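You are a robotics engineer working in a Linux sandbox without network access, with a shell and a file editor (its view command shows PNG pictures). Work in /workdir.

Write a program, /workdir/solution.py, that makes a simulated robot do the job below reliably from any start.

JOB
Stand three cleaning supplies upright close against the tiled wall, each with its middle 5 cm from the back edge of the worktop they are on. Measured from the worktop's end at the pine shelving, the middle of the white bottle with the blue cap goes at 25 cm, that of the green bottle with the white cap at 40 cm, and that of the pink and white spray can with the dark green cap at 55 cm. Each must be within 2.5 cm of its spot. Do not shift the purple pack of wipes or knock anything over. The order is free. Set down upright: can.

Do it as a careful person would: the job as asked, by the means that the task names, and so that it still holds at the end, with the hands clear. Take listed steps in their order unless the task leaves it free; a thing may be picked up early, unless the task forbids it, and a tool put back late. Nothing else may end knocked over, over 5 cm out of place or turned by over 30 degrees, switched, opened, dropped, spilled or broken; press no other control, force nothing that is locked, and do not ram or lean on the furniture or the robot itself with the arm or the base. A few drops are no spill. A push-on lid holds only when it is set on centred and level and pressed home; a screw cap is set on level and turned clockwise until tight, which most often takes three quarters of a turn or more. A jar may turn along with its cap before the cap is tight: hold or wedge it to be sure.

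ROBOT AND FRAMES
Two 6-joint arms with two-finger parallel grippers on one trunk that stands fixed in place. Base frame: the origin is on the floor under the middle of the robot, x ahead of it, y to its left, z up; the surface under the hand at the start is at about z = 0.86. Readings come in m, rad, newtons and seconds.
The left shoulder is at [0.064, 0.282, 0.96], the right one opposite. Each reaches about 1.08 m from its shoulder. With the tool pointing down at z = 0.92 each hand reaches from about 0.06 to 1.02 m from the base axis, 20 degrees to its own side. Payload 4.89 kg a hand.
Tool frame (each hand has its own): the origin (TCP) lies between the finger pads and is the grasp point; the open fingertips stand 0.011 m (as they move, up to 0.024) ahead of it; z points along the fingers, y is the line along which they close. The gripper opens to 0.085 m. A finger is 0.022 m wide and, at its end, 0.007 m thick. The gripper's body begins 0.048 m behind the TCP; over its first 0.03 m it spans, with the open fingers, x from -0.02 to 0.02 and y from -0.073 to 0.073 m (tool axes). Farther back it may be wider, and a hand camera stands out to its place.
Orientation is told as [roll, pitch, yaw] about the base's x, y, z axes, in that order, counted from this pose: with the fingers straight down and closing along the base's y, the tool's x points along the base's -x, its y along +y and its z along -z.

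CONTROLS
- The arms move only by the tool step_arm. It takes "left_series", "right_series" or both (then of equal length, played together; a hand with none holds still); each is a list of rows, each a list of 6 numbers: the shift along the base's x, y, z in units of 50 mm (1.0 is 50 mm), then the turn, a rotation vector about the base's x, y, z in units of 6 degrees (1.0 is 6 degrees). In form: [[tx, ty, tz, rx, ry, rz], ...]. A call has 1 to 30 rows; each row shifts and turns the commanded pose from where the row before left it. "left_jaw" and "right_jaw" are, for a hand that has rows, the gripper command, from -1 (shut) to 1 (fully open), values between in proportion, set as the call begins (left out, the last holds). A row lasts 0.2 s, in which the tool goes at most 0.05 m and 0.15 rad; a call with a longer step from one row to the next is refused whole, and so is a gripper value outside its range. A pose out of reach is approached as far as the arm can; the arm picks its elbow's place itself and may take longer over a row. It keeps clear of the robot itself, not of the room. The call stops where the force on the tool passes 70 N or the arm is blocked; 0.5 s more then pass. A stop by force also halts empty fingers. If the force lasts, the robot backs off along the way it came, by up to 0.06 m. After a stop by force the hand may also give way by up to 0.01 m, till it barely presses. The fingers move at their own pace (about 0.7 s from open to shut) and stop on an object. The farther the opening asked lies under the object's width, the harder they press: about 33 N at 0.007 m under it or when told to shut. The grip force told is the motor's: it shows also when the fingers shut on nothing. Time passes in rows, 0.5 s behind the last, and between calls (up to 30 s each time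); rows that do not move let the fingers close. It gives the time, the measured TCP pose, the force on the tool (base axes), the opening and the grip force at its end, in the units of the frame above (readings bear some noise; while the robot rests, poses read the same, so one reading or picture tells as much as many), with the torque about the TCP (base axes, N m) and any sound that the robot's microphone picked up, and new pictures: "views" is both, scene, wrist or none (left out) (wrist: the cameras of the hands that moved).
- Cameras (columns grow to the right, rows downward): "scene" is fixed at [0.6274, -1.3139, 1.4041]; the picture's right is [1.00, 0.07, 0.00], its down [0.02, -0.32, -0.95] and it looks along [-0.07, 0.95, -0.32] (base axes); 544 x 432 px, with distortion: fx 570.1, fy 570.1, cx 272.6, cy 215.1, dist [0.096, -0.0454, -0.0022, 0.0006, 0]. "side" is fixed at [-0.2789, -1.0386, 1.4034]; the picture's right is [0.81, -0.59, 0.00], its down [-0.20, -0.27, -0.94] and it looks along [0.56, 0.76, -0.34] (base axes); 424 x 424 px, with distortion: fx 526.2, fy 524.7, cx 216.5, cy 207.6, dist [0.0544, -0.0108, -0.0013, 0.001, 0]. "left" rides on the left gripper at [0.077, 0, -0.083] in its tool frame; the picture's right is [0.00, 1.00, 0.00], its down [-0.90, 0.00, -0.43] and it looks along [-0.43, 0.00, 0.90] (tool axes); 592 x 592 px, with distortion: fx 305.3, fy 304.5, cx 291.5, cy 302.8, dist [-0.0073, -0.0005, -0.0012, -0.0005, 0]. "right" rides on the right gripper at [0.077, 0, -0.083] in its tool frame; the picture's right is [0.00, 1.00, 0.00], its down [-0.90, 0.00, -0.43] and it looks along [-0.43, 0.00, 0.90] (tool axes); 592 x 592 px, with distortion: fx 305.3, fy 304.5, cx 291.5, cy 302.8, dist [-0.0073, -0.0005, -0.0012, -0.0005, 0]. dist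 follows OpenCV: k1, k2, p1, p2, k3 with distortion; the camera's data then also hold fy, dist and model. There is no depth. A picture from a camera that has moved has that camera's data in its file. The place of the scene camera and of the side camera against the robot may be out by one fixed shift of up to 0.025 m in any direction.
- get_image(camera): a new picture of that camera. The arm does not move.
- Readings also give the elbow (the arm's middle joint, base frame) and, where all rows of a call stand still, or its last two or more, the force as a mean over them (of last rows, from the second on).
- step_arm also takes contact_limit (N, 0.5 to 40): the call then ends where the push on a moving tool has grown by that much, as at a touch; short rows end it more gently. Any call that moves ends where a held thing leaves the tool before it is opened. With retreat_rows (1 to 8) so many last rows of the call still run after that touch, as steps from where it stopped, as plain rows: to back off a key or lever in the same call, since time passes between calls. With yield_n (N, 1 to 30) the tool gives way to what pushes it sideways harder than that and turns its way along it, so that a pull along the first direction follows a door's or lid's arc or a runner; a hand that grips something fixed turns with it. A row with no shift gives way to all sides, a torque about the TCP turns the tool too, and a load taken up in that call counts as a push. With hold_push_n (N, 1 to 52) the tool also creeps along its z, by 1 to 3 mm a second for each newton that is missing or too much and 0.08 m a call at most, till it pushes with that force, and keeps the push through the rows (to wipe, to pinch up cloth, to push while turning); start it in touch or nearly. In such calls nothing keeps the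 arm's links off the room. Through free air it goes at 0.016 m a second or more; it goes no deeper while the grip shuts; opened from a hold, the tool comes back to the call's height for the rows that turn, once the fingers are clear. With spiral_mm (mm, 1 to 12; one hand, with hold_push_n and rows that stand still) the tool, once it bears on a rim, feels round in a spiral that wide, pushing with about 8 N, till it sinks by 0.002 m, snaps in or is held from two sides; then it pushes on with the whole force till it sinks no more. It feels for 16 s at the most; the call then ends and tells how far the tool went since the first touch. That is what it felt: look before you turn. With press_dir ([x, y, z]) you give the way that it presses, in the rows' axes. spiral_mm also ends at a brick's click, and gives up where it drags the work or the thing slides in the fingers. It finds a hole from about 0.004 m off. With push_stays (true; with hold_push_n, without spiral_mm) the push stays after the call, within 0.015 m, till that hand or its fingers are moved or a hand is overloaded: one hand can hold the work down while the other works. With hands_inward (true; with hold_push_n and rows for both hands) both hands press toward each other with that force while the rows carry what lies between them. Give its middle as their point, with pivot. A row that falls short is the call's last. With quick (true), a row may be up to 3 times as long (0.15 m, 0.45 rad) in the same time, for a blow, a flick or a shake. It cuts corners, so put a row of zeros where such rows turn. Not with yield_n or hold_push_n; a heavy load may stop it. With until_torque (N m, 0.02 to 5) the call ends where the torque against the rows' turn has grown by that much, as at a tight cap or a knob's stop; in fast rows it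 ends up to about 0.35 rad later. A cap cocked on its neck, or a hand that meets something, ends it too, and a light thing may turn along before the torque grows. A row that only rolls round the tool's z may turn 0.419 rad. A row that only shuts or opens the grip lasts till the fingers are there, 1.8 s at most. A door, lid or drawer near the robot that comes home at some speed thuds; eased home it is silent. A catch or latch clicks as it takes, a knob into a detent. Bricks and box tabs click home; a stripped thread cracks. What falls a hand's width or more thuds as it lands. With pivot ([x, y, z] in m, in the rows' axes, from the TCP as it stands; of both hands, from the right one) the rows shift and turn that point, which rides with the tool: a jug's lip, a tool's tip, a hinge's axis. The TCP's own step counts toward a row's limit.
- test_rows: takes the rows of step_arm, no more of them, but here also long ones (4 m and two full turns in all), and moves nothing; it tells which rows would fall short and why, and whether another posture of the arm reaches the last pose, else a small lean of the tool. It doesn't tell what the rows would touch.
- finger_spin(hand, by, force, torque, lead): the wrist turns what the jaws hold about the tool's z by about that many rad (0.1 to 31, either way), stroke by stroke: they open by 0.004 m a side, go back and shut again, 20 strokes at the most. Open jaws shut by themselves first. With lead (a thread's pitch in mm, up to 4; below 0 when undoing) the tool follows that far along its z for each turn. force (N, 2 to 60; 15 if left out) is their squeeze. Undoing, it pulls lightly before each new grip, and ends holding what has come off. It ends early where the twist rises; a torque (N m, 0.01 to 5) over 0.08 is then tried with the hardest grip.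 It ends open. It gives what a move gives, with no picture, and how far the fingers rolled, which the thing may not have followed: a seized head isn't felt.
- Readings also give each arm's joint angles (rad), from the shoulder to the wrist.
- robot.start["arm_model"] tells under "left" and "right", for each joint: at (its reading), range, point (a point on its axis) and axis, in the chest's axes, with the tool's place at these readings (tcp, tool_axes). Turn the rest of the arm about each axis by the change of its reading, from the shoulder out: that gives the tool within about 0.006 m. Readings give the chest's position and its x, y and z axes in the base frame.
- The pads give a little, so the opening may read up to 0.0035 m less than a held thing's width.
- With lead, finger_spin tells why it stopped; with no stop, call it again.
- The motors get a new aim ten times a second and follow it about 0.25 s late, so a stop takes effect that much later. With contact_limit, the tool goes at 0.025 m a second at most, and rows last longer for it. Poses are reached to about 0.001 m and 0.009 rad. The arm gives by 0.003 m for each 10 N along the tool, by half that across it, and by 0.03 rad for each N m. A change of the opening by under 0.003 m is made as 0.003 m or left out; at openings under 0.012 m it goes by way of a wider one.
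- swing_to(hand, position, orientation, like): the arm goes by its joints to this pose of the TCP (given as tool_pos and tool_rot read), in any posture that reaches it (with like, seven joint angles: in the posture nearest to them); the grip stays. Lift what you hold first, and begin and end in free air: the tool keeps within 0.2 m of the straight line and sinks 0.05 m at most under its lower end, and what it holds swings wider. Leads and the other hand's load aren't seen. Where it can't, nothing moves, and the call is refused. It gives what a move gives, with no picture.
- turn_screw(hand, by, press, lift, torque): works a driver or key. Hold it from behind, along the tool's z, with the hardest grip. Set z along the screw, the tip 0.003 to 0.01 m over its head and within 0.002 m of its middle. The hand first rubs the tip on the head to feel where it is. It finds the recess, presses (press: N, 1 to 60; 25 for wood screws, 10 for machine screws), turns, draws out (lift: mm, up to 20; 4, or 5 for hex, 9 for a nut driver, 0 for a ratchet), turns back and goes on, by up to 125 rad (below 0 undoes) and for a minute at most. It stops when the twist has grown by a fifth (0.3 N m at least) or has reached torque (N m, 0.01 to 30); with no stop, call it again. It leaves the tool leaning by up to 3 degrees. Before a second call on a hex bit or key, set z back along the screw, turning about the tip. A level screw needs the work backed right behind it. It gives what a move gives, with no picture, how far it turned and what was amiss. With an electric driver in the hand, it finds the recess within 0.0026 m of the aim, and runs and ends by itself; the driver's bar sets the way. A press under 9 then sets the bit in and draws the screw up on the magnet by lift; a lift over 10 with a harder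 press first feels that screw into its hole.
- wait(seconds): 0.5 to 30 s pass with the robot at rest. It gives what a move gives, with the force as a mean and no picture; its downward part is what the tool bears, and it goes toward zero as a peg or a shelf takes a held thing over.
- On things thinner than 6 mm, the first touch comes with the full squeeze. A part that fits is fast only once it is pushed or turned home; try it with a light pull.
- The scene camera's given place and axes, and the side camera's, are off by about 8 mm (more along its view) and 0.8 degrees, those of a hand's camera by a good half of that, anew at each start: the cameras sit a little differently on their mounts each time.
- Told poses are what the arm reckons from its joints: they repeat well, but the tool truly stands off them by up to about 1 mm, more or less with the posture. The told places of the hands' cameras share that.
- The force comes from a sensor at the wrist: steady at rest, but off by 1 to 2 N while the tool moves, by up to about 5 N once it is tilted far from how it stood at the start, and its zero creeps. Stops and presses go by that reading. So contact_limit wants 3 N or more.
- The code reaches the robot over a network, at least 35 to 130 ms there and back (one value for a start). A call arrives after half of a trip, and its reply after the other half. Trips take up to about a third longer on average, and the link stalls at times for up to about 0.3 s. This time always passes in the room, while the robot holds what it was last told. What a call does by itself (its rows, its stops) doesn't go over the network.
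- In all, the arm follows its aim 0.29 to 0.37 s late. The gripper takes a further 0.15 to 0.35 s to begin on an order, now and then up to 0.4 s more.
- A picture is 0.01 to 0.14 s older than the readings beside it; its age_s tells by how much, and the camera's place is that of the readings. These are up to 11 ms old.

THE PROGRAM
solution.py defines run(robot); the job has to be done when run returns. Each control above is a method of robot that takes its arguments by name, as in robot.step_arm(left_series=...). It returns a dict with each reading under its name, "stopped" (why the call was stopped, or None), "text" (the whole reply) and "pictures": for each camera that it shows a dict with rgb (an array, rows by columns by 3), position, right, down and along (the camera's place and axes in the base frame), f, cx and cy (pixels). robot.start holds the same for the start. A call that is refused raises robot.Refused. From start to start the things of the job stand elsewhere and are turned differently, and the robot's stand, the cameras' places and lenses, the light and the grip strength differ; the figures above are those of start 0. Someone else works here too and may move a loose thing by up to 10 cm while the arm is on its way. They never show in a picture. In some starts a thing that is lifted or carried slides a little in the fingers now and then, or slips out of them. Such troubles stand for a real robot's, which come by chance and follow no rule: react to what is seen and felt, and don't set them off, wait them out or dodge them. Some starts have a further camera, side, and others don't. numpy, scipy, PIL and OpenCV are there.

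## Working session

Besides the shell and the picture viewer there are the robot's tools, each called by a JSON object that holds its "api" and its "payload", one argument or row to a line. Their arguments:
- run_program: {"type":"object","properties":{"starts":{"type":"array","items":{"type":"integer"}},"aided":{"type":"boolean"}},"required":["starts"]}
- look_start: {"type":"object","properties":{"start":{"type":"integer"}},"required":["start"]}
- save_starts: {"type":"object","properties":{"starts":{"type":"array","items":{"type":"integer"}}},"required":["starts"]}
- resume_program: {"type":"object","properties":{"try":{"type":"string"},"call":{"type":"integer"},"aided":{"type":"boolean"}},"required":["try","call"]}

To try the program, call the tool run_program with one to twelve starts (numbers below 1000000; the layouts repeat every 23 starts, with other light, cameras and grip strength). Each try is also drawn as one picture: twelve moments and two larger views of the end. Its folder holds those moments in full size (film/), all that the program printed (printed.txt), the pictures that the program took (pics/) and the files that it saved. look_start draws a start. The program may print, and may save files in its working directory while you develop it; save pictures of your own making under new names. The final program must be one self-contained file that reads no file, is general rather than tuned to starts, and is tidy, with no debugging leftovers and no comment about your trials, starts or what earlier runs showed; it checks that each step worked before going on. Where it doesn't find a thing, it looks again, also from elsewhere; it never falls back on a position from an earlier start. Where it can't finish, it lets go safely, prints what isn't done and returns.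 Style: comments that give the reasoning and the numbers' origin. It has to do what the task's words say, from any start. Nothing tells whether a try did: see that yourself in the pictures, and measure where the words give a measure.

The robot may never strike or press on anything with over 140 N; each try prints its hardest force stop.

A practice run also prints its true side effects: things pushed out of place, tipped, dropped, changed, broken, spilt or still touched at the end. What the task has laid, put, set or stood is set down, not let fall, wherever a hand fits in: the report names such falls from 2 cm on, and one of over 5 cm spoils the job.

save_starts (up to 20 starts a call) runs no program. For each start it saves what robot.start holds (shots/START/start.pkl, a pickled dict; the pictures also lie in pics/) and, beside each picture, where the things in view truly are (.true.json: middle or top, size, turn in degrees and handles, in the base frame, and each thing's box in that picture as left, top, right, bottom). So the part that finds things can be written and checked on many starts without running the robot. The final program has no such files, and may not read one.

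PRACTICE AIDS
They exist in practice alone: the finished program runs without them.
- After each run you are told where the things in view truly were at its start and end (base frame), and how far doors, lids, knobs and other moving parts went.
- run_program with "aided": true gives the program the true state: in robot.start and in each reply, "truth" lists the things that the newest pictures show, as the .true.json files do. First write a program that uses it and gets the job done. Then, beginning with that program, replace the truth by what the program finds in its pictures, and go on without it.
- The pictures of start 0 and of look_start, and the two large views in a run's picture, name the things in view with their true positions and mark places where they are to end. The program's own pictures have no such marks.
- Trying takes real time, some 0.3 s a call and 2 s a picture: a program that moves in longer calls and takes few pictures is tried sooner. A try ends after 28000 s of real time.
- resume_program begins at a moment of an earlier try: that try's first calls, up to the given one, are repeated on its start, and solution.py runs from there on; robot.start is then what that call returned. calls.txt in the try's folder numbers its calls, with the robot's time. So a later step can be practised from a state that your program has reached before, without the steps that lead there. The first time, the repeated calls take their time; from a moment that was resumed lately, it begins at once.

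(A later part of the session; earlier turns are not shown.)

```bash
cd /workdir && cat src/c_plan.py
```

```text
# ---------------------------------------------------------------------------------------------
# The arms' geometry and the choice of grasps and paths
# ---------------------------------------------------------------------------------------------

class Arm:
    """Closed-form inverse kinematics in the elbow-up posture, and the arm's bulk as spheres.
    The right arm is the left one's mirror image."""

    SHOULDER, UPPER_ARM, FOREARM = 5, 10, 22  # how many of the spheres reach to the end of each

    def __init__(self, start, hand):
        model = start["arm_model"][hand]
        self.hand = hand
        self.mirror = np.array([1.0, 1.0 if hand == "left" else -1.0, 1.0])
        joints = [0, 1, 3, 4, 5, 6]  # the third reading belongs to no joint
        base, shoulder, elbow, wrist, knee, flange = np.array(model["point"])[joints]
        _, sideways, _, _, link, _ = np.array(model["axis"])[joints]
        hub = knee + ((flange - knee) @ link) * link  # where the last two axes cross
        across = lambda v: np.linalg.norm(v - (v @ sideways) * sideways)
        self.base = (base + start["chest position"]) * self.mirror
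        self.upper, self.fore = across(elbow - shoulder), across(wrist - elbow)
        self.link = across(hub - wrist)
        self.offset = abs((hub - base) @ sideways)
        self.upper_offset = abs((shoulder - base) @ sideways)
        self.tool = np.linalg.norm(model["tcp"] - hub)
        self.limits = np.array(model["range"])[joints]

    def solve(self, poses):
        """For each pose: the joint angles, the room to the arm's limits as a length, and the
        spheres of the links from the shoulder out."""
        axes = tool_axes(poses)
        tool_x, tool_z = axes[..., 0] * self.mirror, axes[..., 2] * self.mirror
        tcp = poses[:, :3] * self.mirror
        dot = lambda a, b: (a * b).sum(-1)
        hub = tcp - self.tool * tool_z
        out = hub - self.base
        radius = np.hypot(out[:, 0], out[:, 1])
        pan = np.arctan2(out[:, 1], out[:, 0]) + np.arcsin(np.minimum(self.offset / radius, 1))
        ahead = np.column_stack([np.cos(pan), np.sin(pan), 0 * pan])
        side = np.cross(UP, ahead)
        link = np.cross(tool_z, side)
        link /= np.linalg.norm(link, axis=1, keepdims=True) + 1e-9
        wrist = hub + self.offset * side - self.link * link
        far, high = dot(wrist - self.base, ahead), wrist[:, 2] - self.base[2]
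        span = np.hypot(far, high)
        bend = np.arccos(np.clip((span ** 2 - self.upper ** 2 - self.fore ** 2)
                                 / (2 * self.upper * self.fore), -1, 1))
        lean = np.arctan2(far, high) - np.arctan2(self.fore * np.sin(bend),
                                                  self.upper + self.fore * np.cos(bend))
        pitch = lean + bend - np.arctan2(-link[:, 2], dot(link, ahead))
        swing = np.arccos(np.clip(-dot(tool_z, side), -1, 1))
        roll = np.arctan2(dot(np.cross(link, tool_x), tool_z), -dot(link, tool_x))
        angles = np.column_stack([-pan, lean, bend, pitch, swing, roll])

        # Keep off the stretched elbow, the base's axis, the wrist's singular pose and the joints'
        # ends; 1 rad counts as 0.1 m.
        to_ends = np.minimum(angles - self.limits[:, 0], self.limits[:, 1] - angles).min(axis=1)
        room = np.min([self.upper + self.fore - span - 0.005, radius - self.offset - 0.03,
                       0.1 * (np.sin(swing) - 0.3), 0.1 * (to_ends - 0.15)], axis=0)

        base = np.broadcast_to(self.base, hub.shape)
        elbow = base + self.upper * (np.sin(lean)[:, None] * ahead + np.cos(lean)[:, None] * UP)
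        inward = self.upper_offset * side
        # (from, to, radius as seen in the scene pictures, number of spheres)
        capsules = [(base - 0.7 * inward, base - 1.16 * inward, 0.06, 2),
                    (base - inward, elbow - inward, 0.06, 8), (elbow - 0.6 * inward, elbow, 0.06, 2),
                    (elbow, wrist, 0.042, 10), (wrist + 0.015 * side, hub - self.link * link, 0.047, 5),
                    (hub - self.link * link, hub + 0.015 * link, 0.047, 4),
                    (hub - 0.015 * tool_z, tcp - 0.14 * tool_z, 0.045, 4)]
        centres = np.concatenate([np.linspace(a, b, n, axis=1) for a, b, _, n in capsules], axis=1)
        radii = np.repeat([c[2] for c in capsules], [c[3] for c in capsules])
        return angles, room, with_radii(centres * self.mirror, radii)


def with_radii(centres, radii):
    return np.concatenate([centres, np.broadcast_to(radii, centres.shape[:-1])[..., None]], -1)


def hand_spheres(opening):
    """The gripper and its camera in the tool's frame, from the sizes in the robot's description."""
    spheres = [(0, 0, -0.095, 0.04), (0.077, 0, -0.095, 0.032), (0.045, 0, -0.115, 0.03)]
    for side in (-1, 1):
        spheres += [(x, side * (opening / 2 + 0.003), z, 0.005)
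                    for x in (-0.006, 0.006) for z in (0.014, -0.005)]
        spheres += [(0, side * (opening / 2 + 0.009), -0.026, 0.013),
                    (0, side * (opening / 2 + 0.012), -0.045, 0.016),
                    (0, side * (opening / 4 + 0.031), -0.07, 0.021)]
    return np.array(spheres)


def carried(spheres, poses):
    """Spheres given in the tool's frame, at each of the poses."""
    centres = poses[:, None, :3] + np.einsum("nij,kj->nki", tool_axes(poses), spheres[:, :3])
    return with_radii(centres, spheres[:, 3])


def sphere_gap(a, b):
    a, b = a.reshape(-1, 4), b.reshape(-1, 4)
    return (cdist(a[:, :3], b[:, :3]) - a[:, 3:] - b[:, 3]).min() if len(b) else np.inf


def box_gap(spheres, low, high):
    beyond = np.maximum(np.array(low) - spheres[..., :3], spheres[..., :3] - np.array(high))
    distance = np.linalg.norm(np.maximum(beyond, 0), axis=-1) + np.minimum(beyond.max(axis=-1), 0)
    return (distance - spheres[..., 3]).min()


def sample_path(path, step=0.02):
    """Poses along straight legs between waypoints; a turn counts by its sweep at the wrist."""
    poses = [np.array(path[:1], float)]
    for a, b in zip(path, path[1:]):
        count = int(max(np.linalg.norm(b[:3] - a[:3]), 0.25 * np.linalg.norm(b[3:] - a[3:])) / step)
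        poses.append(np.linspace(a, b, count + 2)[1:])
    return np.vstack(poses)


@dataclass(frozen=True, eq=False)
class Transfer:
    """A planned move of one supply: the hand, its way in to the grasp, and how the supply ends."""
    hand: str
    grasp: Grasp
    opening: float
    entry: list
    goal: Placement
    merit: float
    dragged: bool


def best_of(transfers):
    return max(filter(None, transfers), key=lambda transfer: transfer.merit, default=None)


# Heights over the worktop. Sponges, mugs and brushes, up to LOW_THINGS tall, may be anywhere. Glass
# jugs and jars hardly show in a picture, so the back of the worktop to both sides of the row of
# spots counts as filled up to TALL_THINGS.
LOW_THINGS = 0.10
TALL_THINGS = 0.23
CARRYING_HEIGHTS = (0.135, 0.265)  # of the load's foot: over the low things, over the other supplies
HOVER = 0.025  # of a supply's foot, where the feeling for the worktop begins
NEAR = 0.16  # a supply is shuffled this far at most
AMPLE_GAP = 0.025  # more clearance than this is worth nothing more
LEAST_GAP = 0.003
FAR = 5.0
FINGERTIPS = np.array([0.009, 0, 0.022])  # the lowest edge of the shut fingers of a tilted tool, in its frame


class Planner:
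    """Chooses grasps and paths by their clearance from the room, the supplies and the robot."""

    # The robot's camera mast, measured in the scene pictures.
    MAST = np.array([(-0.085, 0, z, 0.03) for z in np.arange(0.8, 1.45, 0.04)] + [(-0.06, 0, 1.52, 0.12)])
    SOLIDS = [((-FAR, -FAR, -FAR), (0, FAR, FAR)),  # wall
              ((-FAR, -FAR, -FAR), (SHELVING_DEPTH, 0, FAR)),  # shelving
              ((-FAR, -FAR, 0.08), (0.86, -0.09, 0.22)),  # the open door that juts out of it
              ((-FAR, -FAR, -FAR), (0.35, WHITE.spot - 0.115, TALL_THINGS - 0.04)),
              ((-FAR, CAN.spot + 0.15, -FAR), (0.35, FAR, TALL_THINGS))]
    # Where the tallest of the low things stand. Even a landing hand keeps its camera out of it.
    WASHING_UP = ((0.35, 0, -FAR), (0.50, FAR, LOW_THINGS))
    # The pack of wipes may lie anywhere along the front edge, and jut out over it. An arm that
    # turns outward swings its shoulder forward at that height.
    WIPES = ((0, 0, -FAR), (WORKTOP_DEPTH + 0.02, FAR, 0.055))

    def __init__(self, arms, room, hand_poses, placements, missed_picks=()):
        self.arms, self.room, self.hand_poses, self.placements = arms, room, hand_poses, placements
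        self.missed_picks = missed_picks

    def gap(self, hand, path, opening=FULL_OPENING, grasp=None, ignore=None, landing=False):
        """The least clearance along a path. `ignore` is the supply that the hand goes for; when
        `landing`, the hand and its load may come down among the low things."""
        arm, poses = self.arms[hand], sample_path(path)
        angles, room, links = arm.solve(poses)
        if room.min() < 0 or np.abs(np.diff(angles, axis=0)).max(initial=0) > 0.4:
            return min(room.min(), -0.001)
        gripper = carried(hand_spheres(opening), poses)
        load = carried(grasp.in_tool().spheres(), poses) if grasp else gripper[:, :0]
        everything = np.concatenate([links, gripper, load], axis=1)
        local = lambda spheres: with_radii(self.room.local(spheres[..., :3]), spheres[..., 3])

        other = HANDS[hand == "left"]
        other_pose = self.hand_poses[other][None]
        robot = np.vstack([self.MAST, self.arms[other].solve(other_pose)[2][0],
                           carried(hand_spheres(FULL_OPENING), other_pose)[0]])
        supplies = np.vstack([np.zeros((0, 4))] + [
            p.spheres() for s, p in self.placements.items() if s is not ignore])
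        stand = np.array([(*(arm.base * arm.mirror - UP * drop), 0.075) for drop in (0, 0.06, 0.12)])
        inner, outer = links[:, None, :Arm.UPPER_ARM], everything[:, Arm.FOREARM:, None]
        to_own_arm = (np.linalg.norm(outer[..., :3] - inner[..., :3], axis=-1) - outer[..., 3] - inner[..., 3]).min()
        robot_parts = everything[:, :everything.shape[1] - load.shape[1]]
        stooping = poses[:, 2].min() < WORKTOP_Z + 0.05  # for a supply that lies
        among_low = (links[:, :-2] if landing else everything)[:, Arm.SHOULDER:]
        # The robot holds its parts some 0.03 m apart by itself, so they get that much more.
        gaps = [room.min(), sphere_gap(everything, robot) - 0.03, to_own_arm - 0.02,
                sphere_gap(outer, stand) - 0.02, sphere_gap(everything, supplies),
                box_gap(local(among_low), (-FAR, 0, -FAR), (WORKTOP_DEPTH, FAR, LOW_THINGS)),
                box_gap(local(robot_parts), (-FAR, 0, -FAR), (WORKTOP_DEPTH, FAR, 0)) + 0.015 * landing,
                box_gap(local(gripper[:, :3]), *self.WASHING_UP) + (0.04 if stooping else 0.01),
                box_gap(local(links[:, :Arm.SHOULDER]), *self.WIPES), box_gap(local(robot_parts), *self.SOLIDS[0])]
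        gaps += [box_gap(local(robot_parts if landing else everything), *box) for box in self.SOLIDS[1:]]
        return min(AMPLE_GAP, *gaps)

    def best_path(self, hand, paths, **kwargs):
        """Of the paths, the one with the best balance of clearance and shortness, and its merit."""
        best = None, -np.inf
        for path in sorted(paths, key=path_length):
            cost = 0.01 * path_length(path)
            if AMPLE_GAP - cost <= best[1]:
                break
            gap = self.gap(hand, path, **kwargs)
            if gap >= LEAST_GAP and gap - cost > best[1]:
                best = path, gap - cost
        return best

    def escape(self, hand, start):
        """Small steps, each to the clearest neighbouring pose, that lead out of a tight place."""
        steps = np.vstack([np.eye(5), -np.eye(5)]) * (0.02, 0.02, 0.02, 5 * DEG, 5 * DEG)
        path = [start]
        while self.gap(hand, path[-1:]) < LEAST_GAP and len(path) < 20:
            path.append(max(path[-1] + steps, key=lambda pose: self.gap(hand, [pose])))
        return path

    def route(self, hand, start, goal):
        """A path for the empty hand: straight, or over everything, or by way of the arm's front."""
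        *escape, start = self.escape(hand, start)
        paths = [[start, goal]]
        for height in (0.33, 0.42):
            up, over = (np.r_[p[:2], max(p[2], WORKTOP_Z + height), p[3:]] for p in (start, goal))
            front = np.array([0.38, 0.2 * self.arms[hand].mirror[1], WORKTOP_Z + height, 10 * DEG, 0])
            for via in ([up], [over], [up, over], [front], [up, front], [front, over], [up, front, over]):
                paths.append([start, *via, goal])
        path, _ = self.best_path(hand, paths)
        return path and escape + path

    def leanings(self, hand, pose):
        """The pose as it is, and leaning more away from the shoulder, which gains reach higher up."""
        out = pose[:3] - self.arms[hand].base * self.arms[hand].mirror
        least = 20 * DEG * np.cos(pose[4] - np.arctan2(out[1], out[0]))
        return [pose] + [np.r_[pose[:3], least, pose[4]]] * int((least - pose[3]) * least > 0)

    def entries(self, hand, pick, upright):
        """Ways for the open hand to a pose around a supply, each from where its camera sees it."""
        if not upright:
            over = np.r_[pick[:2], WORKTOP_Z + LOW_THINGS + 0.07, pick[3:]]
            return [[pose, shifted(pick, 0.05 * UP), pick] for pose in self.leanings(hand, over)]
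        over = np.r_[pick[:2], WORKTOP_Z + TALL_THINGS + 0.045, pick[3:]]
        back = shifted(pick, -0.09 * heading(pick[4]) + 0.045 * UP)  # the fingertips are clear of it
        behind = np.r_[back[:2] - 0.06 * heading(pick[4])[:2], WORKTOP_Z + 0.30, back[3:]]
        return [[pose, (over + pick) / 2, pick] for pose in self.leanings(hand, over)] + [[behind, back, pick]]

    def way_out(self, hand, pose, supply, opening=FULL_OPENING):
        """The clearest way up from a pose at a supply, as (gap, path): an entry in reverse, always rising."""
        paths = [[np.r_[p[:2], max(p[2], pose[2] + 0.02 * count), p[3:]] for count, p in enumerate(entry[::-1])]
                 for entry in self.entries(hand, pose, upright=pose[2] > WORKTOP_Z + 0.07)]
        gaps = [self.gap(hand, path, opening, ignore=supply, landing=True) for path in paths]
        return max(gaps), paths[np.argmax(gaps)]

    @cache
    def picks(self, hand, placement, choices):
        """The workable ones of the ways that `choices` gives to take a supply, as (merit, grasp, opening,
        entry), best first. Those like one that has failed lose merit, and drop out at the third miss."""
        found = []
        for cost, grasp, yaw, opening in choices(placement):
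            for turn in (wrap(yaw), wrap(yaw) - np.copysign(2 * np.pi, wrap(yaw))):
                pick = grasp.pose(placement, turn)
                misses = sum(np.linalg.norm(pick[:2] - missed[:2]) < 0.02 and abs(turn - missed[4]) < 45 * DEG
                             for missed in self.missed_picks)
                if abs(turn) < 1.5 * np.pi and misses < 3:
                    entry, merit = self.best_path(hand, self.entries(hand, pick, placement.upright),
                                                  opening=opening, ignore=grasp.supply, landing=True)
                    if entry:
                        found.append((merit - cost - 0.005 * abs(turn) - 0.012 * misses, grasp, opening, entry))
        return sorted(found, key=lambda pick: -pick[0])

    def places(self, hand, grasp, goal):
        """The workable poses to set a supply down as `goal`, as (merit, pose), best first.
        A standing supply may be turned any way."""
        found = []
        for yaw in self.room.yaw + np.arange(-60, 61, 10) * DEG if goal.upright else [goal.yaw]:
            place = grasp.pose(goal, yaw)
            gap = self.gap(hand, self.lead_in(place) + [place], ignore=grasp.supply, landing=True)
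            if gap >= LEAST_GAP:
                gap = min(gap, self.way_out(hand, place, grasp.supply)[0])
            if gap >= LEAST_GAP:
                slack = min(self.arms[hand].solve(place[None])[1][0], 0.06)
                found.append((gap + 0.2 * slack - 0.003 * abs(yaw - self.room.yaw), place))
        return sorted(found, key=lambda entry: -entry[0])

    def set_back(self, pose):
        """The pose kept 0.13 m from the wall. Higher up, the arms reach no nearer."""
        return shifted(pose, -max(0.13 - self.room.local(pose[:3])[0], 0) * heading(self.room.yaw))

    def lead_in(self, place):
        """From the carrying height down to just over a set-down pose."""
        return [shifted(self.set_back(place), CARRYING_HEIGHTS[0] * UP), shifted(place, HOVER * UP)]

    def lift(self, hand, grasp, start, ends, height):
        """The way up from `start` to over one of `ends`, till all of the load is `height` high, or None."""
        paths = []
        for end in ends:
            rise = max(WORKTOP_Z + height - grasp.held_at(end).lowest, 0)
            paths.append([start, shifted(start, min(HOVER, rise) * UP), shifted(end, rise * UP)])
        return self.best_path(hand, paths, opening=grasp.width, grasp=grasp, ignore=grasp.supply, landing=True)[0]

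    def lifts(self, hand, grasp, start, goal):
        """The workable ways up, as (cost, height, path), best first. A supply that lies is best turned
        upright at once: so it can slide three times as far before it is lost."""
        up = self.set_back(start)
        kinds = [(0, self.leanings(hand, up))]
        if goal.upright and not grasp.held_at(start).upright:
            kinds = [(0, [np.r_[up[:3], grasp.tilt, up[4]]]), (0.006, self.leanings(hand, up))]
        return [(cost + 0.05 * height, height, path) for cost, ends in kinds for height in CARRYING_HEIGHTS
                if (path := self.lift(hand, grasp, start, ends, height))]

    def shuffle(self, hand, grasp, start, goal):
        """As `carry`, to a goal close by, with the load kept just clear of the worktop. Unless the goal
        is the supply's spot, it ends turned as the goal is."""
        yaws = [start[4]]
        if self.room.off_spot(goal) > 0.02:
            turns = np.arange(-4, 5, 2 if goal.upright else 4) + (goal.upright and grasp.across_wide)
            yaws = [yaw for yaw in goal.yaw + turns * np.pi / 2 if abs(yaw - start[4]) < 135 * DEG]
        found = []
        for place in (grasp.pose(goal, yaw) for yaw in yaws):
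            if place[3] > 70 * DEG:  # the wrist would be among the low things
                continue
            low = [shifted(pose, max(WORKTOP_Z + HOVER - grasp.held_at(pose).lowest, 0) * UP)
                   for pose in np.linspace(start, place, 4 if abs(place[3] - start[3]) > 20 * DEG else 2)]
            gap = self.gap(hand, [*low, place], grasp.width, grasp, grasp.supply, landing=True)
            if gap >= LEAST_GAP and (gap := min(gap, self.way_out(hand, place, grasp.supply)[0])) >= LEAST_GAP:
                found.append((gap + AMPLE_GAP, [start, *low, place]))
        return max(found, key=lambda way: way[0], default=None)

    def drag(self, hand, grasp, start, goal):
        """As `carry`, sliding a lying supply straight over the worktop."""
        # At first it may lean on another supply, so the first quarter of the way isn't checked.
        shift = (goal.middle - grasp.held_at(start).middle) * (1, 1, 0)
        path = [shifted(start, share * shift) for share in (0.25, 1)]
        opening = narrow_opening(grasp)
        gap = min(self.gap(hand, path, opening, grasp, grasp.supply, landing=True),
                  self.way_out(hand, path[-1], grasp.supply, opening)[0])
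        return (gap, path) if gap >= LEAST_GAP else None

    def carry(self, hand, grasp, start, goal):
        """The best way for the loaded hand, as (merit, path), or None. The path ends with a pose
        that hovers over the goal and one that sets the load down."""
        if np.linalg.norm((grasp.held_at(start).middle - goal.middle)[:2]) < NEAR:
            if way := self.shuffle(hand, grasp, start, goal):
                return way
        options = dict(opening=grasp.width, grasp=grasp, ignore=grasp.supply)
        found, lifts = [], self.lifts(hand, grasp, start, goal)
        for (merit, place), (cost, height, lift) in itertools.product(self.places(hand, grasp, goal)[:4], lifts):
            end, hover = self.lead_in(place)
            depth, along, _ = self.room.local(lift[-1][:3])
            lane = self.room.local(end[:3])[1]
            detours = [[], [(0.3, lane)], [(depth, lane)], [(0.3, along), (0.3, lane)],
                       [(depth, along + 0.12), (0.3, lane)], [(0.3, lane + 0.12)], [(0.3, lane - 0.12)]]
            paths = [[lift[-1], *(np.r_[self.room.point(*corner)[:2], place[2] + height, end[3:]]
                                  for corner in detour), end] for detour in detours]
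            path, path_merit = self.best_path(hand, paths, **options)
            if path:
                found.append((merit + path_merit - cost, lift + path[1:] + [hover, place]))
                if path_merit > AMPLE_GAP / 2:
                    break
        return max(found, key=lambda way: way[0], default=None)

    def carry_firmly(self, hand, grasp, start, goal):
        return self.carry(hand, grasp, start, goal) if grasp.firm else None

    def transfer(self, placement, goal, means):
        """The best way to bring a supply to `goal` by one of the means above, or None."""
        found, dragged = [], means is Planner.drag
        for hand in HANDS:
            picks = self.picks(hand, placement, drag_choices if dragged else grasp_choices)
            workable = 0
            for merit, grasp, opening, entry in picks[:24]:
                way = means(self, hand, grasp, entry[-1], goal)
                if way and self.route(hand, self.hand_poses[hand], entry[0]):
                    end = grasp.held_at(way[1][-1])
                    found.append(Transfer(hand, grasp, opening, entry, end, merit + way[0], dragged))
                    workable += 1
                if workable == 3:
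                    break
        return best_of(found)

    def lid_stand(self, bottle, angle):
        """The best hand to shut the white bottle's lid with and its pose over the lid, or (None, None)."""
        found = [(-np.inf, None, None)]
        for hand in HANDS:
            paths = [lid_path(bottle, angle, tilt * DEG, self.room.yaw + yaw * DEG)
                     for tilt in (35, 45, 55, 65) for yaw in sorted(range(-40, 41, 10), key=abs)]
            path, merit = self.best_path(hand, paths, ignore=WHITE)
            if path and self.route(hand, self.hand_poses[hand], path[0]):
                found.append((merit, hand, path[0]))
        return max(found, key=lambda stand: stand[0])[1:]


def lid_path(bottle, angle, tilt, yaw):
    """From well over the white bottle's open lid down beside its hinge, and round that to just over the
    shut lid. The fingertips bear 8 mm off the lid's middle: that helps their lever, and is still over
    the foot. On a steep lid they bear with their side, which is a finger's 7 mm from their middle."""
    arc, side = [], np.sign(angle)
    for turn in np.linspace(abs(angle) + 30 * DEG, 10 * DEG, 6):
        lid = bottle.with_lid(side * turn)
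        arc.append(lid.at(WHITE.height + 0.007 * np.sin(turn)) + side * 0.008 * lid.axes[:, 1])
    beside_lid = arc[0] - side * 0.012 * bottle.axes[:, 1]
    poses = [np.r_[point, tilt, yaw] for point in (bottle.at(WHITE.height + 0.06), beside_lid, *arc)]
    return [shifted(pose, -tool_axes(pose) @ FINGERTIPS) for pose in poses]


def narrow_opening(grasp):
    """For tight places: it leaves each finger 11 mm, enough for the error of the finding."""
    return min(grasp.width + 0.022, FULL_OPENING)


def drag_choices(placement):
    """As grasp_choices, for a lying supply that isn't lifted: so any part of it will do, from either end."""
    for height, tilt, way in itertools.product((0.025, 0.06, 0.095, 0.13, 0.20), range(60, 121, 10), (1, -1)):
        grasp = Grasp(placement.supply, height, way * 0.011, way * tilt * DEG, across_wide=not placement.on_edge)
        yield 1e-4 * abs(tilt - 90), grasp, placement.yaw + (way < 0) * np.pi, narrow_opening(grasp)


def deep_grasp(supply, height, tilt, across_wide):
    """The grasp that reaches as near to the axis as leaves 5 mm between the supply and the edge of the
    gripper's body, which is 48 mm behind the TCP and 20 mm to its side."""
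    edge_back = 0.048 * np.sin(tilt) - 0.02 * abs(np.cos(tilt))
    edge_height = height + 0.048 * np.cos(tilt) + np.copysign(0.02 * np.sin(tilt), np.cos(tilt))
    near = supply.half_widths(min(edge_height, supply.height))[1 if across_wide else 0]
    least = 0.004 if across_wide else 0.008  # the pads come forward as they close
    return Grasp(supply, height, max(near + 0.005 - edge_back, least), tilt, across_wide)


def grasp_choices(placement):
    """Ways to grip a supply, as (cost, grasp, the tool's yaw, opening). A cost is the clearance
    that is worth giving up to avoid that way."""
    supply = placement.supply
    if not placement.upright:
        # Their weight acts about 0.1 m from the foot. Held farther from there, they swing.
        for height, tilt in itertools.product((0.10, 0.112), np.array([52, 58, 65, 78, 90, 102, 115]) * DEG):
            grasp = deep_grasp(supply, height, tilt, across_wide=not placement.on_edge)
            yield 0.012 * abs(tilt - 65 * DEG) + 0.3 * (height - 0.10), grasp, placement.yaw, FULL_OPENING
        return
    for height, tilt in supply.grips:
        thin, wide = (deep_grasp(supply, height, tilt * DEG, across_wide) for across_wide in (False, True))
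        # Higher up a bottle tapers, and has less way to slide before it is lost.
        cost = 1e-4 * abs(tilt - 55) + 0.7 * (height - supply.grips[0][0])
        if supply.is_round:
            turns = [(yaw * DEG, 0) for yaw in range(-120, 121, 20)]
        else:
            turns = [(placement.yaw + flip + skew * DEG, 7e-4 * abs(skew)) for flip in (0, np.pi)
                     for skew in range(-supply.most_skew, supply.most_skew + 1, 10)]
            for side in (-1, 1):  # its wide side leaves the open fingers only a few millimetres
                yield cost + 0.018, wide, placement.yaw + side * np.pi / 2, FULL_OPENING
        for yaw, skew_cost in turns:
            yield cost + skew_cost, thin, yaw, FULL_OPENING
            yield cost + skew_cost + 0.005, thin, yaw, narrow_opening(thin)


def path_length(path):
    legs = np.diff(path, axis=0)
    return np.linalg.norm(legs[:, :3], axis=1).sum() + 0.1 * np.linalg.norm(legs[:, 3:], axis=1).sum()
```

```bash
cd /workdir && cat src/d_body.py && cat ed.py build.sh
```

```text
# ---------------------------------------------------------------------------------------------
# Moving the hands
# ---------------------------------------------------------------------------------------------

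ROW_TIME = 0.2
ROW_UNITS = np.array([0.05] * 3 + [6 * DEG] * 3)
MOST_ROWS = 30
STILL = [[0.0] * 6]
TOOL_DOWN = np.diag([-1.0, 1.0, -1.0])  # the pose that the robot's angles are counted from


class Body:
    """The robot's controls in terms of tool poses, with the newest readings."""

    def __init__(self, robot):
        self.robot = robot
        self.reading = robot.start
        # The yaw is carried along because a reading can't tell +180 from -180 degrees.
        self.yaws = dict.fromkeys(HANDS, 0.0)
        self.clicks = 0  # how many the microphone has picked up

    def axes(self, hand):
        return Rotation.from_euler("xyz", self.reading[f"{hand}_tool_rot"]).as_matrix() @ TOOL_DOWN

    def pose(self, hand):
        axes = self.axes(hand)
        yaw = self.yaws[hand] + wrap(np.arctan2(-axes[0, 1], axes[1, 1]) - self.yaws[hand])
        return np.r_[self.reading[f"{hand}_tool_pos"], np.arctan2(-axes[2, 0], -axes[2, 2]), yaw]

    def poses(self):
        return {hand: self.pose(hand) for hand in HANDS}

    def opening(self, hand):
        return self.reading[f"{hand}_gripper_width"]

    def step(self, **arguments):
        """One call of step_arm; returns why it was stopped or refused, or None."""
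        try:
            self.reading = self.robot.step_arm(**arguments)
        except self.robot.Refused as refusal:
            return str(refusal)
        self.clicks += "click" in self.reading["text"]
        return self.reading["stopped"]

    def rows(self, hand, poses):
        """Rows that lead from the hand's measured pose through the given ones."""
        points = np.vstack([self.pose(hand)[:3], poses[:, :3]])
        turns = Rotation.from_matrix(np.concatenate([self.axes(hand)[None], tool_axes(poses)]))
        steps = np.hstack([np.diff(points, axis=0), (turns[1:] * turns[:-1].inv()).as_rotvec()])
        return (steps / ROW_UNITS).tolist()

    def follow(self, paths, speed=0.2, **options):
        """Moves each hand along its waypoints; returns why a call was stopped, or None."""
        legs = {hand: timed([self.pose(hand), *path], speed) for hand, path in paths.items()}
        count = max(map(len, legs.values()))
        for poses in legs.values():
            poses += poses[-1:] * (count - len(poses))
        for chunk in np.array_split(np.arange(count), -(-count // (MOST_ROWS - 1))):
            parts = {hand: np.array(poses)[chunk] for hand, poses in legs.items()}
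            rows = {f"{hand}_series": self.rows(hand, part) + STILL for hand, part in parts.items()}
            stopped = self.step(**rows, **options)
            for hand, part in parts.items():
                nearest = np.linalg.norm(part[:, :3] - self.pose(hand)[:3], axis=1).argmin()
                self.yaws[hand] = part[nearest if stopped else -1, 4]
                if not stopped and np.linalg.norm(self.pose(hand)[:3] - part[-1, :3]) > 0.01:
                    stopped = f"the {hand} hand fell short"
            if stopped:
                return stopped
        return None

    def move(self, hand, path, speed=0.2, **options):
        stopped = self.follow({hand: path}, speed, **options)
        if stopped:
            raise Trouble(f"the {hand} arm was stopped: {stopped}")

    def lower(self, hand, distance, force=4):
        """Sinks by at most `distance`; returns whether it ended on a touch of that force. Rows of
        1.5 mm keep what the arm's lag adds to it to a few newtons."""
        depths = np.arange(0.0015, distance, 0.0015)
        poses = np.array([shifted(self.pose(hand), -depth * UP) for depth in depths])
        return any(self.step(**{f"{hand}_series": self.rows(hand, part)}, contact_limit=force)
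                   for part in np.array_split(poses, -(-len(poses) // MOST_ROWS)))

    def set_jaws(self, hand, opening):
        """Opens or shuts the fingers; 1.2 s cover their delay and their travel."""
        command = float(np.clip(2 * opening / FULL_OPENING - 1, -1, 1))
        self.step(**{f"{hand}_series": STILL * 6, f"{hand}_jaw": command})

    def picture(self, camera):
        return self.robot.get_image(camera=camera)["pictures"][camera]

    def view(self, hand):
        return View.of(self.picture(hand), self.opening(hand))


def timed(path, speed):
    """One pose a row along the waypoints, each leg eased in and out so that a load isn't jerked."""
    poses = []
    for a, b in zip(path, path[1:]):
        length = max(np.linalg.norm(b[:3] - a[:3]), 0.36 * np.linalg.norm(b[3:] - a[3:]))
        if length > 5e-4 or (b is path[-1] and not poses):
            count = int(np.ceil(length / (speed * ROW_TIME))) + 2
            shares = np.minimum(1.0, np.minimum(np.arange(1, count + 1), np.arange(count, 0, -1)) / 3)
            shares = np.cumsum(shares) / shares.sum()
            poses += [a + share * (b - a) for share in shares]
    return poses
def sub(f,a,b):
    s=open(f).read(); assert s.count(a)==1,(f,a,s.count(a)); open(f,'w').write(s.replace(a,b))
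def between(f,a,b,new):
    s=open(f).read(); i=s.index(a); j=s.index(b,i); open(f,'w').write(s[:i]+new+s[j:])
A,B,C,D,J,Z=['src/%s.py'%f for f in 'a_head b_see c_plan d_body e_job z_dev'.split()]
cd /workdir; cat src/a_head.py src/b_see.py src/c_plan.py src/d_body.py src/e_job.py ${1:+src/z_dev.py} > solution.py; python3 -c "import solution"; rm -rf __pycache__; wc -l solution.py
```

```bash
cd /workdir && cat src/b_see.py
```

```text
# ---------------------------------------------------------------------------------------------
# Seeing
# ---------------------------------------------------------------------------------------------

# The worktop's colour under neutral light. It fills much of every picture, so scaling a picture
# to it takes out the camera's brightness and colour cast.
WOOD_RGB = np.array([0.53, 0.455, 0.353], np.float32)
# (hue, its half range in degrees, least saturation), from the histograms of such pictures
HUES = {"green": (117, 20, 0.22), "teal": (183, 14, 0.25), "blue": (223, 10, 0.30),
        "pink": (346, 22, 0.16), "wood": (35, 14, 0.17)}
WHITE_WEIGHT = 0.65  # less than a colour's, so that a coloured part stands out against the tiles
TCP_IN_CAMERA = np.array([0, 0.034, 0.108])  # from the camera's told place on the gripper
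FINGERS_ROW, PALM_ROW = 0.56, 0.86  # they show only below these shares of a picture's height
# The corners of an open finger's black pad in the tool's frame: 22 mm wide, with a rounded end.
PAD = np.array([(side * x, FULL_OPENING / 2 + y, z) for side in (-1, 1) for y in (0, 0.0017)
                for x, z in ((0.011, -0.026), (0.011, 0.006), (0.0095, 0.0095), (0.006, 0.011))])


def ramp(value, zero, one):
    return np.clip((value - zero) / (one - zero), 0, 1)


def colour_maps(picture, opening):
    """How much each pixel is of each colour and of each supply's colours; NaN where the black
    gripper hides the room. "dark" alone covers the gripper too."""
    rgb = cv2.GaussianBlur(np.asarray(picture["rgb"], np.float32), (0, 0), 0.7) + 1
    red, green, blue = np.moveaxis(rgb, -1, 0)
    wooden = (red > 50) & (abs(green / red - 0.87) < 0.11) & (abs(blue / red - 0.63) < 0.18)
    rgb *= WOOD_RGB / np.median(rgb[wooden], axis=0) if wooden.mean() > 0.01 else 1 / 255
    hue, saturation, value = np.moveaxis(cv2.cvtColor(rgb, cv2.COLOR_RGB2HSV), -1, 0)
    maps = {"white": ramp(saturation, 0.24, 0.12) * ramp(value, 0.22, 0.32), "light": np.log(value)}
    for name, (middle, half, least) in HUES.items():
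        maps[name] = (ramp(abs((hue - middle + 180) % 360 - 180), half + 10, half)
                      * ramp(saturation, least - 0.06, least + 0.06) * ramp(value, 0.08, 0.13))
    for supply in SUPPLIES:
        maps[supply] = np.minimum(sum(map(maps.get, supply.colours)) + WHITE_WEIGHT * maps["white"], 1)
    black = ((value < 0.25) & (saturation < np.maximum(0.3, 0.04 / value))).astype(np.uint8)
    black[:int(FINGERS_ROW * len(black))] = 0
    # What is black between the fingers, which are up to 0.13 m away, belongs to the room.
    between = abs(np.arange(black.shape[1]) - picture["cx"]) < (opening / 2 - 0.005) / 0.13 * picture["f"]
    black[:int(PALM_ROW * len(black)), between] = 0
    hidden = cv2.dilate(cv2.morphologyEx(black, cv2.MORPH_OPEN, np.ones((9, 9))), np.ones((15, 15)))
    for image in maps.values():
        image[hidden > 0] = np.nan
    return maps | {"dark": ramp(value, 0.45, 0.15)}


@dataclass(frozen=True, eq=False)
class View:
    """A hand camera's picture, with the camera's place, its axes as columns, and its lens."""
    maps: dict
    position: np.ndarray
    axes: np.ndarray
    focal: np.ndarray
    centre: np.ndarray
    distortion: np.ndarray

    @classmethod
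    def of(cls, picture, opening):
        return cls(colour_maps(picture, opening), np.array(picture["position"]),
                   np.column_stack([picture[key] for key in ("right", "down", "along")]),
                   np.array([picture["f"], picture.get("fy", picture["f"])]),
                   np.array([picture["cx"], picture["cy"]]), np.array(picture.get("dist", np.zeros(5))))

    def remounted(self, shift, turn):
        """The same picture from a camera that sits off its told place, in its own axes. The turn is
        about the TCP, so that it hardly moves the fingers in the picture."""
        axes = self.axes @ Rotation.from_rotvec(turn).as_matrix()
        position = self.position + self.axes @ shift + (self.axes - axes) @ TCP_IN_CAMERA
        return replace(self, position=position, axes=axes)

    def project(self, points):
        local = (points - self.position) @ self.axes
        flat = np.clip(local[..., :2] / np.maximum(local[..., 2:], 1e-3), -3, 3)
        k1, k2, p1, p2, _ = self.distortion
        square = np.minimum((flat ** 2).sum(-1, keepdims=True), 2.5)  # the lens model ends with the picture
        bent = flat * (1 + k1 * square + k2 * square ** 2 + 2 * flat @ [[p2], [p1]]) + square * [p2, p1]
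        return (bent * self.focal + self.centre).astype(np.float32)

    def cast(self, pixel, z):
        """Where a pixel's ray meets the level z, but for the slight distortion."""
        ray = self.axes @ np.r_[(pixel - self.centre) / self.focal, 1]
        return self.position + ray * (z - self.position[2]) / min(ray[2], -1e-3)

    def sample(self, name, pixels):
        """A map's values at a grid of pixels, NaN outside the picture."""
        return cv2.remap(self.maps[name], pixels.astype(np.float32), None, cv2.INTER_LINEAR,
                         borderValue=np.nan)

    def outline(self, corners, count=48):
        """Pixels evenly round the picture of a convex solid, and the outward normals there."""
        hull = cv2.convexHull(self.project(corners))[:, 0]
        edges = np.roll(hull, -1, axis=0) - hull
        lengths = np.hypot(*edges.T) + 1e-6
        ends = np.cumsum(lengths)
        stations = (np.arange(count) + 0.5) / count * ends[-1]
        edge = np.searchsorted(ends, stations)
        ways = edges[edge] / lengths[edge, None]
        return hull[edge] + ways * (stations - ends[edge] + lengths[edge])[:, None], ways[:, ::-1] * [1, -1]

    def contrast(self, name, corners, reach):
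        """By how much a map is higher inside a solid's outline than outside, looking `reach` to
        both sides. Hidden parts count as no contrast."""
        points, normals = self.outline(corners)
        width = max(reach * self.focal[0] / np.linalg.norm(corners.mean(axis=0) - self.position), 2)
        offsets = np.array([-1, -0.6, -0.25, 0.25, 0.6, 1]) * width
        values = self.sample(name, points[:, None] + offsets[:, None] * normals[:, None])
        return np.nansum(values @ np.repeat([1 / 3, -1 / 3], 3)) / len(points)

    def filling(self, name, corners):
        """The shares of a solid's picture that are of a map's colour and that are in sight."""
        points, _ = self.outline(corners)
        middle = points.mean(axis=0)
        values = self.sample(name, middle + np.array([[0.3], [0.6], [0.8]]) * (points - middle)[:, None])
        return np.mean(values > WHITE_WEIGHT / 2), np.isfinite(values).mean()


def fit(score, start, units, reaches):
    """The numbers near `start` that make score(numbers, reach) greatest, from coarse to fine.
    `units` are steps in the numbers that each move an outline by about 0.01 m."""
    numbers, units = np.array(start, float), np.array(units)
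    for reach in reaches:
        simplex = numbers / units + np.vstack([0 * units, np.eye(len(units))]) * reach / 0.01
        options = {"initial_simplex": simplex, "xatol": 10 * reach, "fatol": 1, "maxfev": 60 * len(units)}
        numbers = units * minimize(lambda x: -score(x * units, reach), simplex[0],
                                   method="Nelder-Mead", options=options).x
    return numbers


def grain(view, reach):
    """The wood's pattern, at the scale `reach`, on a 3 mm grid of the worktop within the arms' reach."""
    grid = np.stack(np.meshgrid(np.arange(0.25, 1, 0.003), np.arange(-0.6, 0.5, 0.003), [WORKTOP_Z]), -1)
    pixels = view.project(grid[:, :, 0])
    wood = cv2.erode((view.sample("wood", pixels) > 0.5).astype(np.float32), np.ones((3, 3)))
    light = np.nan_to_num(view.sample("light", pixels)) * wood
    fine, coarse = (cv2.GaussianBlur(light, (0, 0), cells) / (cv2.GaussianBlur(wood, (0, 0), cells) + 1e-6)
                    for cells in np.array([0.5, 2]) * reach / 0.003)
    return np.clip((fine - coarse) * wood, -0.05, 0.05)  # the edges of shadows count no more than grain


def find_mount(views, tools):
    """How a camera sits off its told place, as (shift, turn). The shift puts the open fingers' pads
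    where the pictures show them; the turn makes the worktop's grain agree between the pictures.
    `tools` are the TCP and the tool's axes at each picture."""
    def pads(shift, reach):
        return sum(view.remounted(shift, turn).contrast("dark", tcp + PAD * (1, side, 1) @ axes.T, reach)
                   for view, (tcp, axes) in zip(views, tools) for side in (-1, 1))

    def grains(turn, reach):
        pairs = itertools.combinations([grain(view.remounted(shift, turn), reach) for view in views], 2)
        matches = [(a * b).sum() / np.sqrt((a * a)[b != 0].sum() * (b * b)[a != 0].sum() + 1) for a, b in pairs]
        return np.mean(matches) - 0.01 * np.square(turn / DEG).sum()  # in doubt, it sits as told

    turn = np.zeros(3)
    play = np.linspace(-0.007, 0.007, 5)  # the mounts are told to be off by 5 mm, more along the view
    shift = max(itertools.product(play, play, 2 * play), key=lambda shift: pads(shift, 0.004))
    shift = fit(pads, shift, [0.01, 0.01, 0.025], (0.003, 0.0015, 0.0008))
    if len(views) > 1:
        turn = fit(grains, turn, [DEG, DEG, 2 * DEG], (0.005, 0.003))
        shift = fit(pads, shift, [0.01, 0.01, 0.025], (0.0008,))
    return shift, turn


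def parts(placement):
    """For the body and the cap: the name of its map, its corners, and its share of the outline."""
    supply = placement.supply
    return [(supply, placement.surface(supply.body), 0.65),
            (supply.cap_colour, placement.surface(supply.cap), 0.35)]


def agreement(views, placement, reach):
    return sum(share * view.contrast(name, corners, reach)
               for name, corners, share in parts(placement) for view in views)


def likeness(views, placement):
    """From 0 to 1: how well the pictures bear out that the supply is there, where it is in sight."""
    coloured, in_sight, shares = np.transpose([
        (*np.sum([view.filling(name, corners) for view in views], axis=0), share)
        for name, corners, share in parts(placement)])
    if in_sight[0] < 0.2:
        return 0.0
    fillings = (coloured + 0.1) / (in_sight + 0.1)  # a cap that is out of sight doesn't count
    return agreement(views, placement, 0.007) / (in_sight @ shares) * np.sqrt(fillings.prod())


def refit(views, placement, freedoms=3, reaches=(0.012, 0.005, 0.002)):
    """The placement, moved to where the pictures show it by the first `freedoms` of: x, y and yaw,
    and, for a supply that has fallen across something, its height and its slope."""
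    def build(x, y, turn=0, rise=0, slope=0):
        turned = placement.turned(turn * UP + slope * heading(placement.yaw - np.pi / 2), placement.middle)
        return replace(turned, foot=turned.foot + (x, y, rise))

    units = [0.01, 0.01, (30 if placement.upright else 8) * DEG, 0.01, 8 * DEG]
    units = units[:2 if placement.upright and placement.supply.is_round else freedoms]
    return build(*fit(lambda numbers, reach: agreement(views, build(*numbers), reach),
                      np.zeros(len(units)), units, reaches))


def lid_angle(views, bottle):
    """How far the white bottle's lid stands open. In doubt it is shut."""
    def score(angle):
        corners = bottle.with_lid(angle).surface(LID)
        return np.mean([view.contrast("blue", corners, 0.004) for view in views]) - 0.02 * abs(angle)

    return max(np.arange(-150, 151, 5) * DEG, key=score)


class GripWatch:
    """Follows a supply between the pads, where it can slide and swing. Its foot is mostly out of
    the holding hand's picture, so its labels are matched to how they looked when it was gripped."""

    UNITS = np.array([0.02, 0.015, 8 * DEG, 5 * DEG, 15 * DEG])  # height, back, tilt, sideways lean, spin

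    def __init__(self, view, pose, grasp):
        supply = grasp.supply
        heights = np.arange(0.004, supply.height, 0.003)
        rings = np.column_stack([heights, *supply.half_widths(heights)])
        held = grasp.held_at(pose)
        points = held.surface(rings, FINE_CIRCLE).reshape(len(rings), -1, 3)
        outward, to_camera = points - held.at(heights[:, None])[:, None], view.position - points
        facing = (outward * to_camera).sum(axis=-1) > 0
        self.marks = ((points[facing] - held.foot) @ held.axes)[None]
        self.grasp, self.colours = grasp, ("white", *supply.colours)
        self.looks = self.read(view, held)

    def read(self, view, held):
        pixels = view.project(held.foot + self.marks @ held.axes.T)
        return np.array([view.sample(name, pixels) for name in self.colours])

    def has_slid(self, view, pose):
        """Whether the supply sits differently than at the last look; `grasp` is brought up to date."""
        build = lambda height, back, tilt: replace(self.grasp, height=height, back=back, tilt=tilt)
        before = np.array([self.grasp.height, self.grasp.back, self.grasp.tilt, 0, 0])
        # In doubt it hasn't moved. One that hangs upright may slide, but its weight keeps it so.
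        doubts = 0.009 / self.UNITS * ((1, 2, 3, 0.5, 0.5) if self.grasp.held_at(pose).upright else 1)

        def score(numbers, reach):
            held = build(*numbers[:3]).held_at(pose)
            across = np.cross(tool_axes(pose)[:, 1], held.axes[:, 2])
            held = held.turned(numbers[3] * across + numbers[4] * held.axes[:, 2], pose[:3])
            misses = np.square(self.read(view, held) - self.looks).ravel()
            mismatch = np.nanmean(np.r_[misses, [0.7] * (len(misses) // 20)])  # few marks in sight prove nothing
            return 0.3 * agreement([view], held, reach) - mismatch - np.linalg.norm((numbers - before) * doubts)

        seeds = [before + (slide, 0, swing * DEG, lean * DEG, 0) for slide in np.arange(0, 0.07, 0.008)
                 for swing in range(-24, 25, 8) for lean in (-4, 0, 4)]
        seeds = [before] + sorted(seeds, key=lambda numbers: -score(numbers, 0.006))[:2]
        fitted = [fit(score, seed, self.UNITS, (0.005, 0.002)) for seed in seeds]
        after = max(fitted, key=lambda numbers: score(numbers, 0.003))[:3]
        slid = (abs(after - before[:3]) > (0.007, 0.007, 4 * DEG)).any()  # more than the fit's scatter
        if slid:
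            self.grasp = build(*after)
        return slid


def guesses(view, supply, room):
    """For each patch of the supply's telltale colour, the placement that explains it best: standing,
    lying flat and lying on edge. From one place these can look alike."""
    colour, height = supply.telltale
    _, _, stats, centres = cv2.connectedComponentsWithStats((view.maps[colour] > 0.5).astype(np.uint8))
    for patch in np.argsort(-stats[1:, cv2.CC_STAT_AREA])[:8] + 1:
        if stats[patch, cv2.CC_STAT_AREA] < 40:
            break
        standing, flat, on_edge = [], [], []
        for up in height + np.array([-0.03, 0, 0.03]):  # labels hide some of the colour, and shift its middle
            x, y, _ = view.cast(centres[patch], WORKTOP_Z + up)
            standing += [Placement.standing(supply, x, y, room.yaw + turn * DEG) for turn in (0, 45, 90, 135)]
            for level, yaw in itertools.product((WORKTOP_Z, PLATE_Z), np.arange(0, 360, 15) * DEG):
                x, y, _ = view.cast(centres[patch], level + 0.03) + (supply.height / 2 - up) * heading(yaw)
                flat.append(Placement.lying(supply, x, y, yaw, level))
                on_edge.append(Placement.lying(supply, x, y, yaw, level, on_edge=True))
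        for kind in (standing, flat) if supply.is_round else (standing, flat, on_edge):
            yield from sorted(filter(room.bears, kind), key=lambda p: -agreement([view], p, 0.015))[:1]


def find(views, supply, room):
    """The supply's most likely placement and its likeness."""
    rough = [refit([view], guess, reaches=[0.012]) for view in views for guess in guesses(view, supply, room)]
    rough.sort(key=lambda placement: -likeness(views, placement))
    fitted = [refit(views, placement) for placement in rough[:6]]
    for lying in [placement for placement in fitted if not placement.upright]:
        propped = refit(views, lying, freedoms=5)
        if propped.middle[2] > lying.middle[2] + 0.007:  # less is within the fit's scatter
            fitted.append(propped)
    merit = lambda placement: max(agreement(views, placement, 0.004), 0) * likeness(views, placement)
    best = max(filter(room.bears, fitted), key=merit, default=None)
    return best, likeness(views, best) if best else 0.0


def beside(views, name, line, way, reach):
    """For each view and each point of a line, a map's mean toward `way` and its mean away from it."""
    points = line[:, None] + np.array([[1], [0.6], [0.25], [-0.25], [-0.6], [-1]]) * reach * way
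    values = np.array([view.sample(name, view.project(points)) for view in views])
    return values[..., :3].mean(axis=-1), values[..., 3:].mean(axis=-1)


def back_edge(views, room, reach):
    """The length of the room's back edge that shows wood in front of white tiles, over all views."""
    line, way = room.point(0, np.arange(0, 1, 0.02)), -heading(room.yaw)
    wood, white = (np.subtract(*beside(views, name, line, way, reach)) for name in ("wood", "white"))
    return 0.02 * np.nansum(np.minimum(wood, -white))


def end_edge(views, room, reach):
    """The length of the room's end that shows wood beside something darker: a gap, a lower shelf
    or the floor. The step is capped, so that what counts is its length."""
    line, way = room.point(np.arange(0.25, WORKTOP_DEPTH, 0.01), 0), heading(room.yaw - np.pi / 2)
    step = np.clip(np.subtract(*beside(views, "light", line, way, reach)) / 0.2, -1, 1)
    return 0.01 * np.nansum(step * beside(views, "wood", line, way, 0.03)[0])


def find_room(views):
    """The room whose edges the pictures show, or None. It is sought all over the arms' reach."""
    rooms = [Room(x, 0.5, yaw) for x in np.arange(0.6, 1.3, 0.01) for yaw in np.arange(-15, 16, 2.5) * DEG]
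    rough = max(rooms, key=lambda room: back_edge(views, room, 0.02))
    x, yaw = fit(lambda n, reach: back_edge(views, Room(n[0], rough.y, n[1]), reach),
                 [rough.x, rough.yaw], [0.01, DEG], (0.012, 0.006))
    rooms = [Room(*Room(x, rough.y, yaw).point(0, along)[:2], yaw) for along in np.arange(-0.5, 0.5, 0.003)]
    rough = max(rooms, key=lambda room: end_edge(views, room, 0.008))
    both = lambda n, reach: back_edge(views, Room(*n), reach) + end_edge(views, Room(*n), reach)
    room = Room(*fit(both, [rough.x, rough.y, rough.yaw], [0.01, 0.01, DEG], (0.006, 0.004)))
    return room if min(back_edge(views, room, 0.008), end_edge(views, room, 0.008)) > 0.2 else None


def is_bare(views, placement, leaving):
    """Whether the worktop under a placement, and 0.04 m around it, shows as wood from somewhere.
    What the supply itself covers where it is `leaving` from is free as well."""
    spheres = placement.spheres()
    rings = (spheres[:, None, :3] + (spheres[:, None, 3:] + margin) * CIRCLE for margin in (-0.01, 0.015, 0.04))
    points = np.vstack(list(rings)) * (1, 1, 0) + WORKTOP_Z * UP
    wood = np.nan_to_num([view.sample("wood", view.project(points)) for view in views]).max(axis=0) > 0.5
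    covered = cdist(points[..., :2].reshape(-1, 2), leaving.spheres()[:, :2]).min(axis=1) < 0.045
    return (wood.ravel() | covered).all()
```

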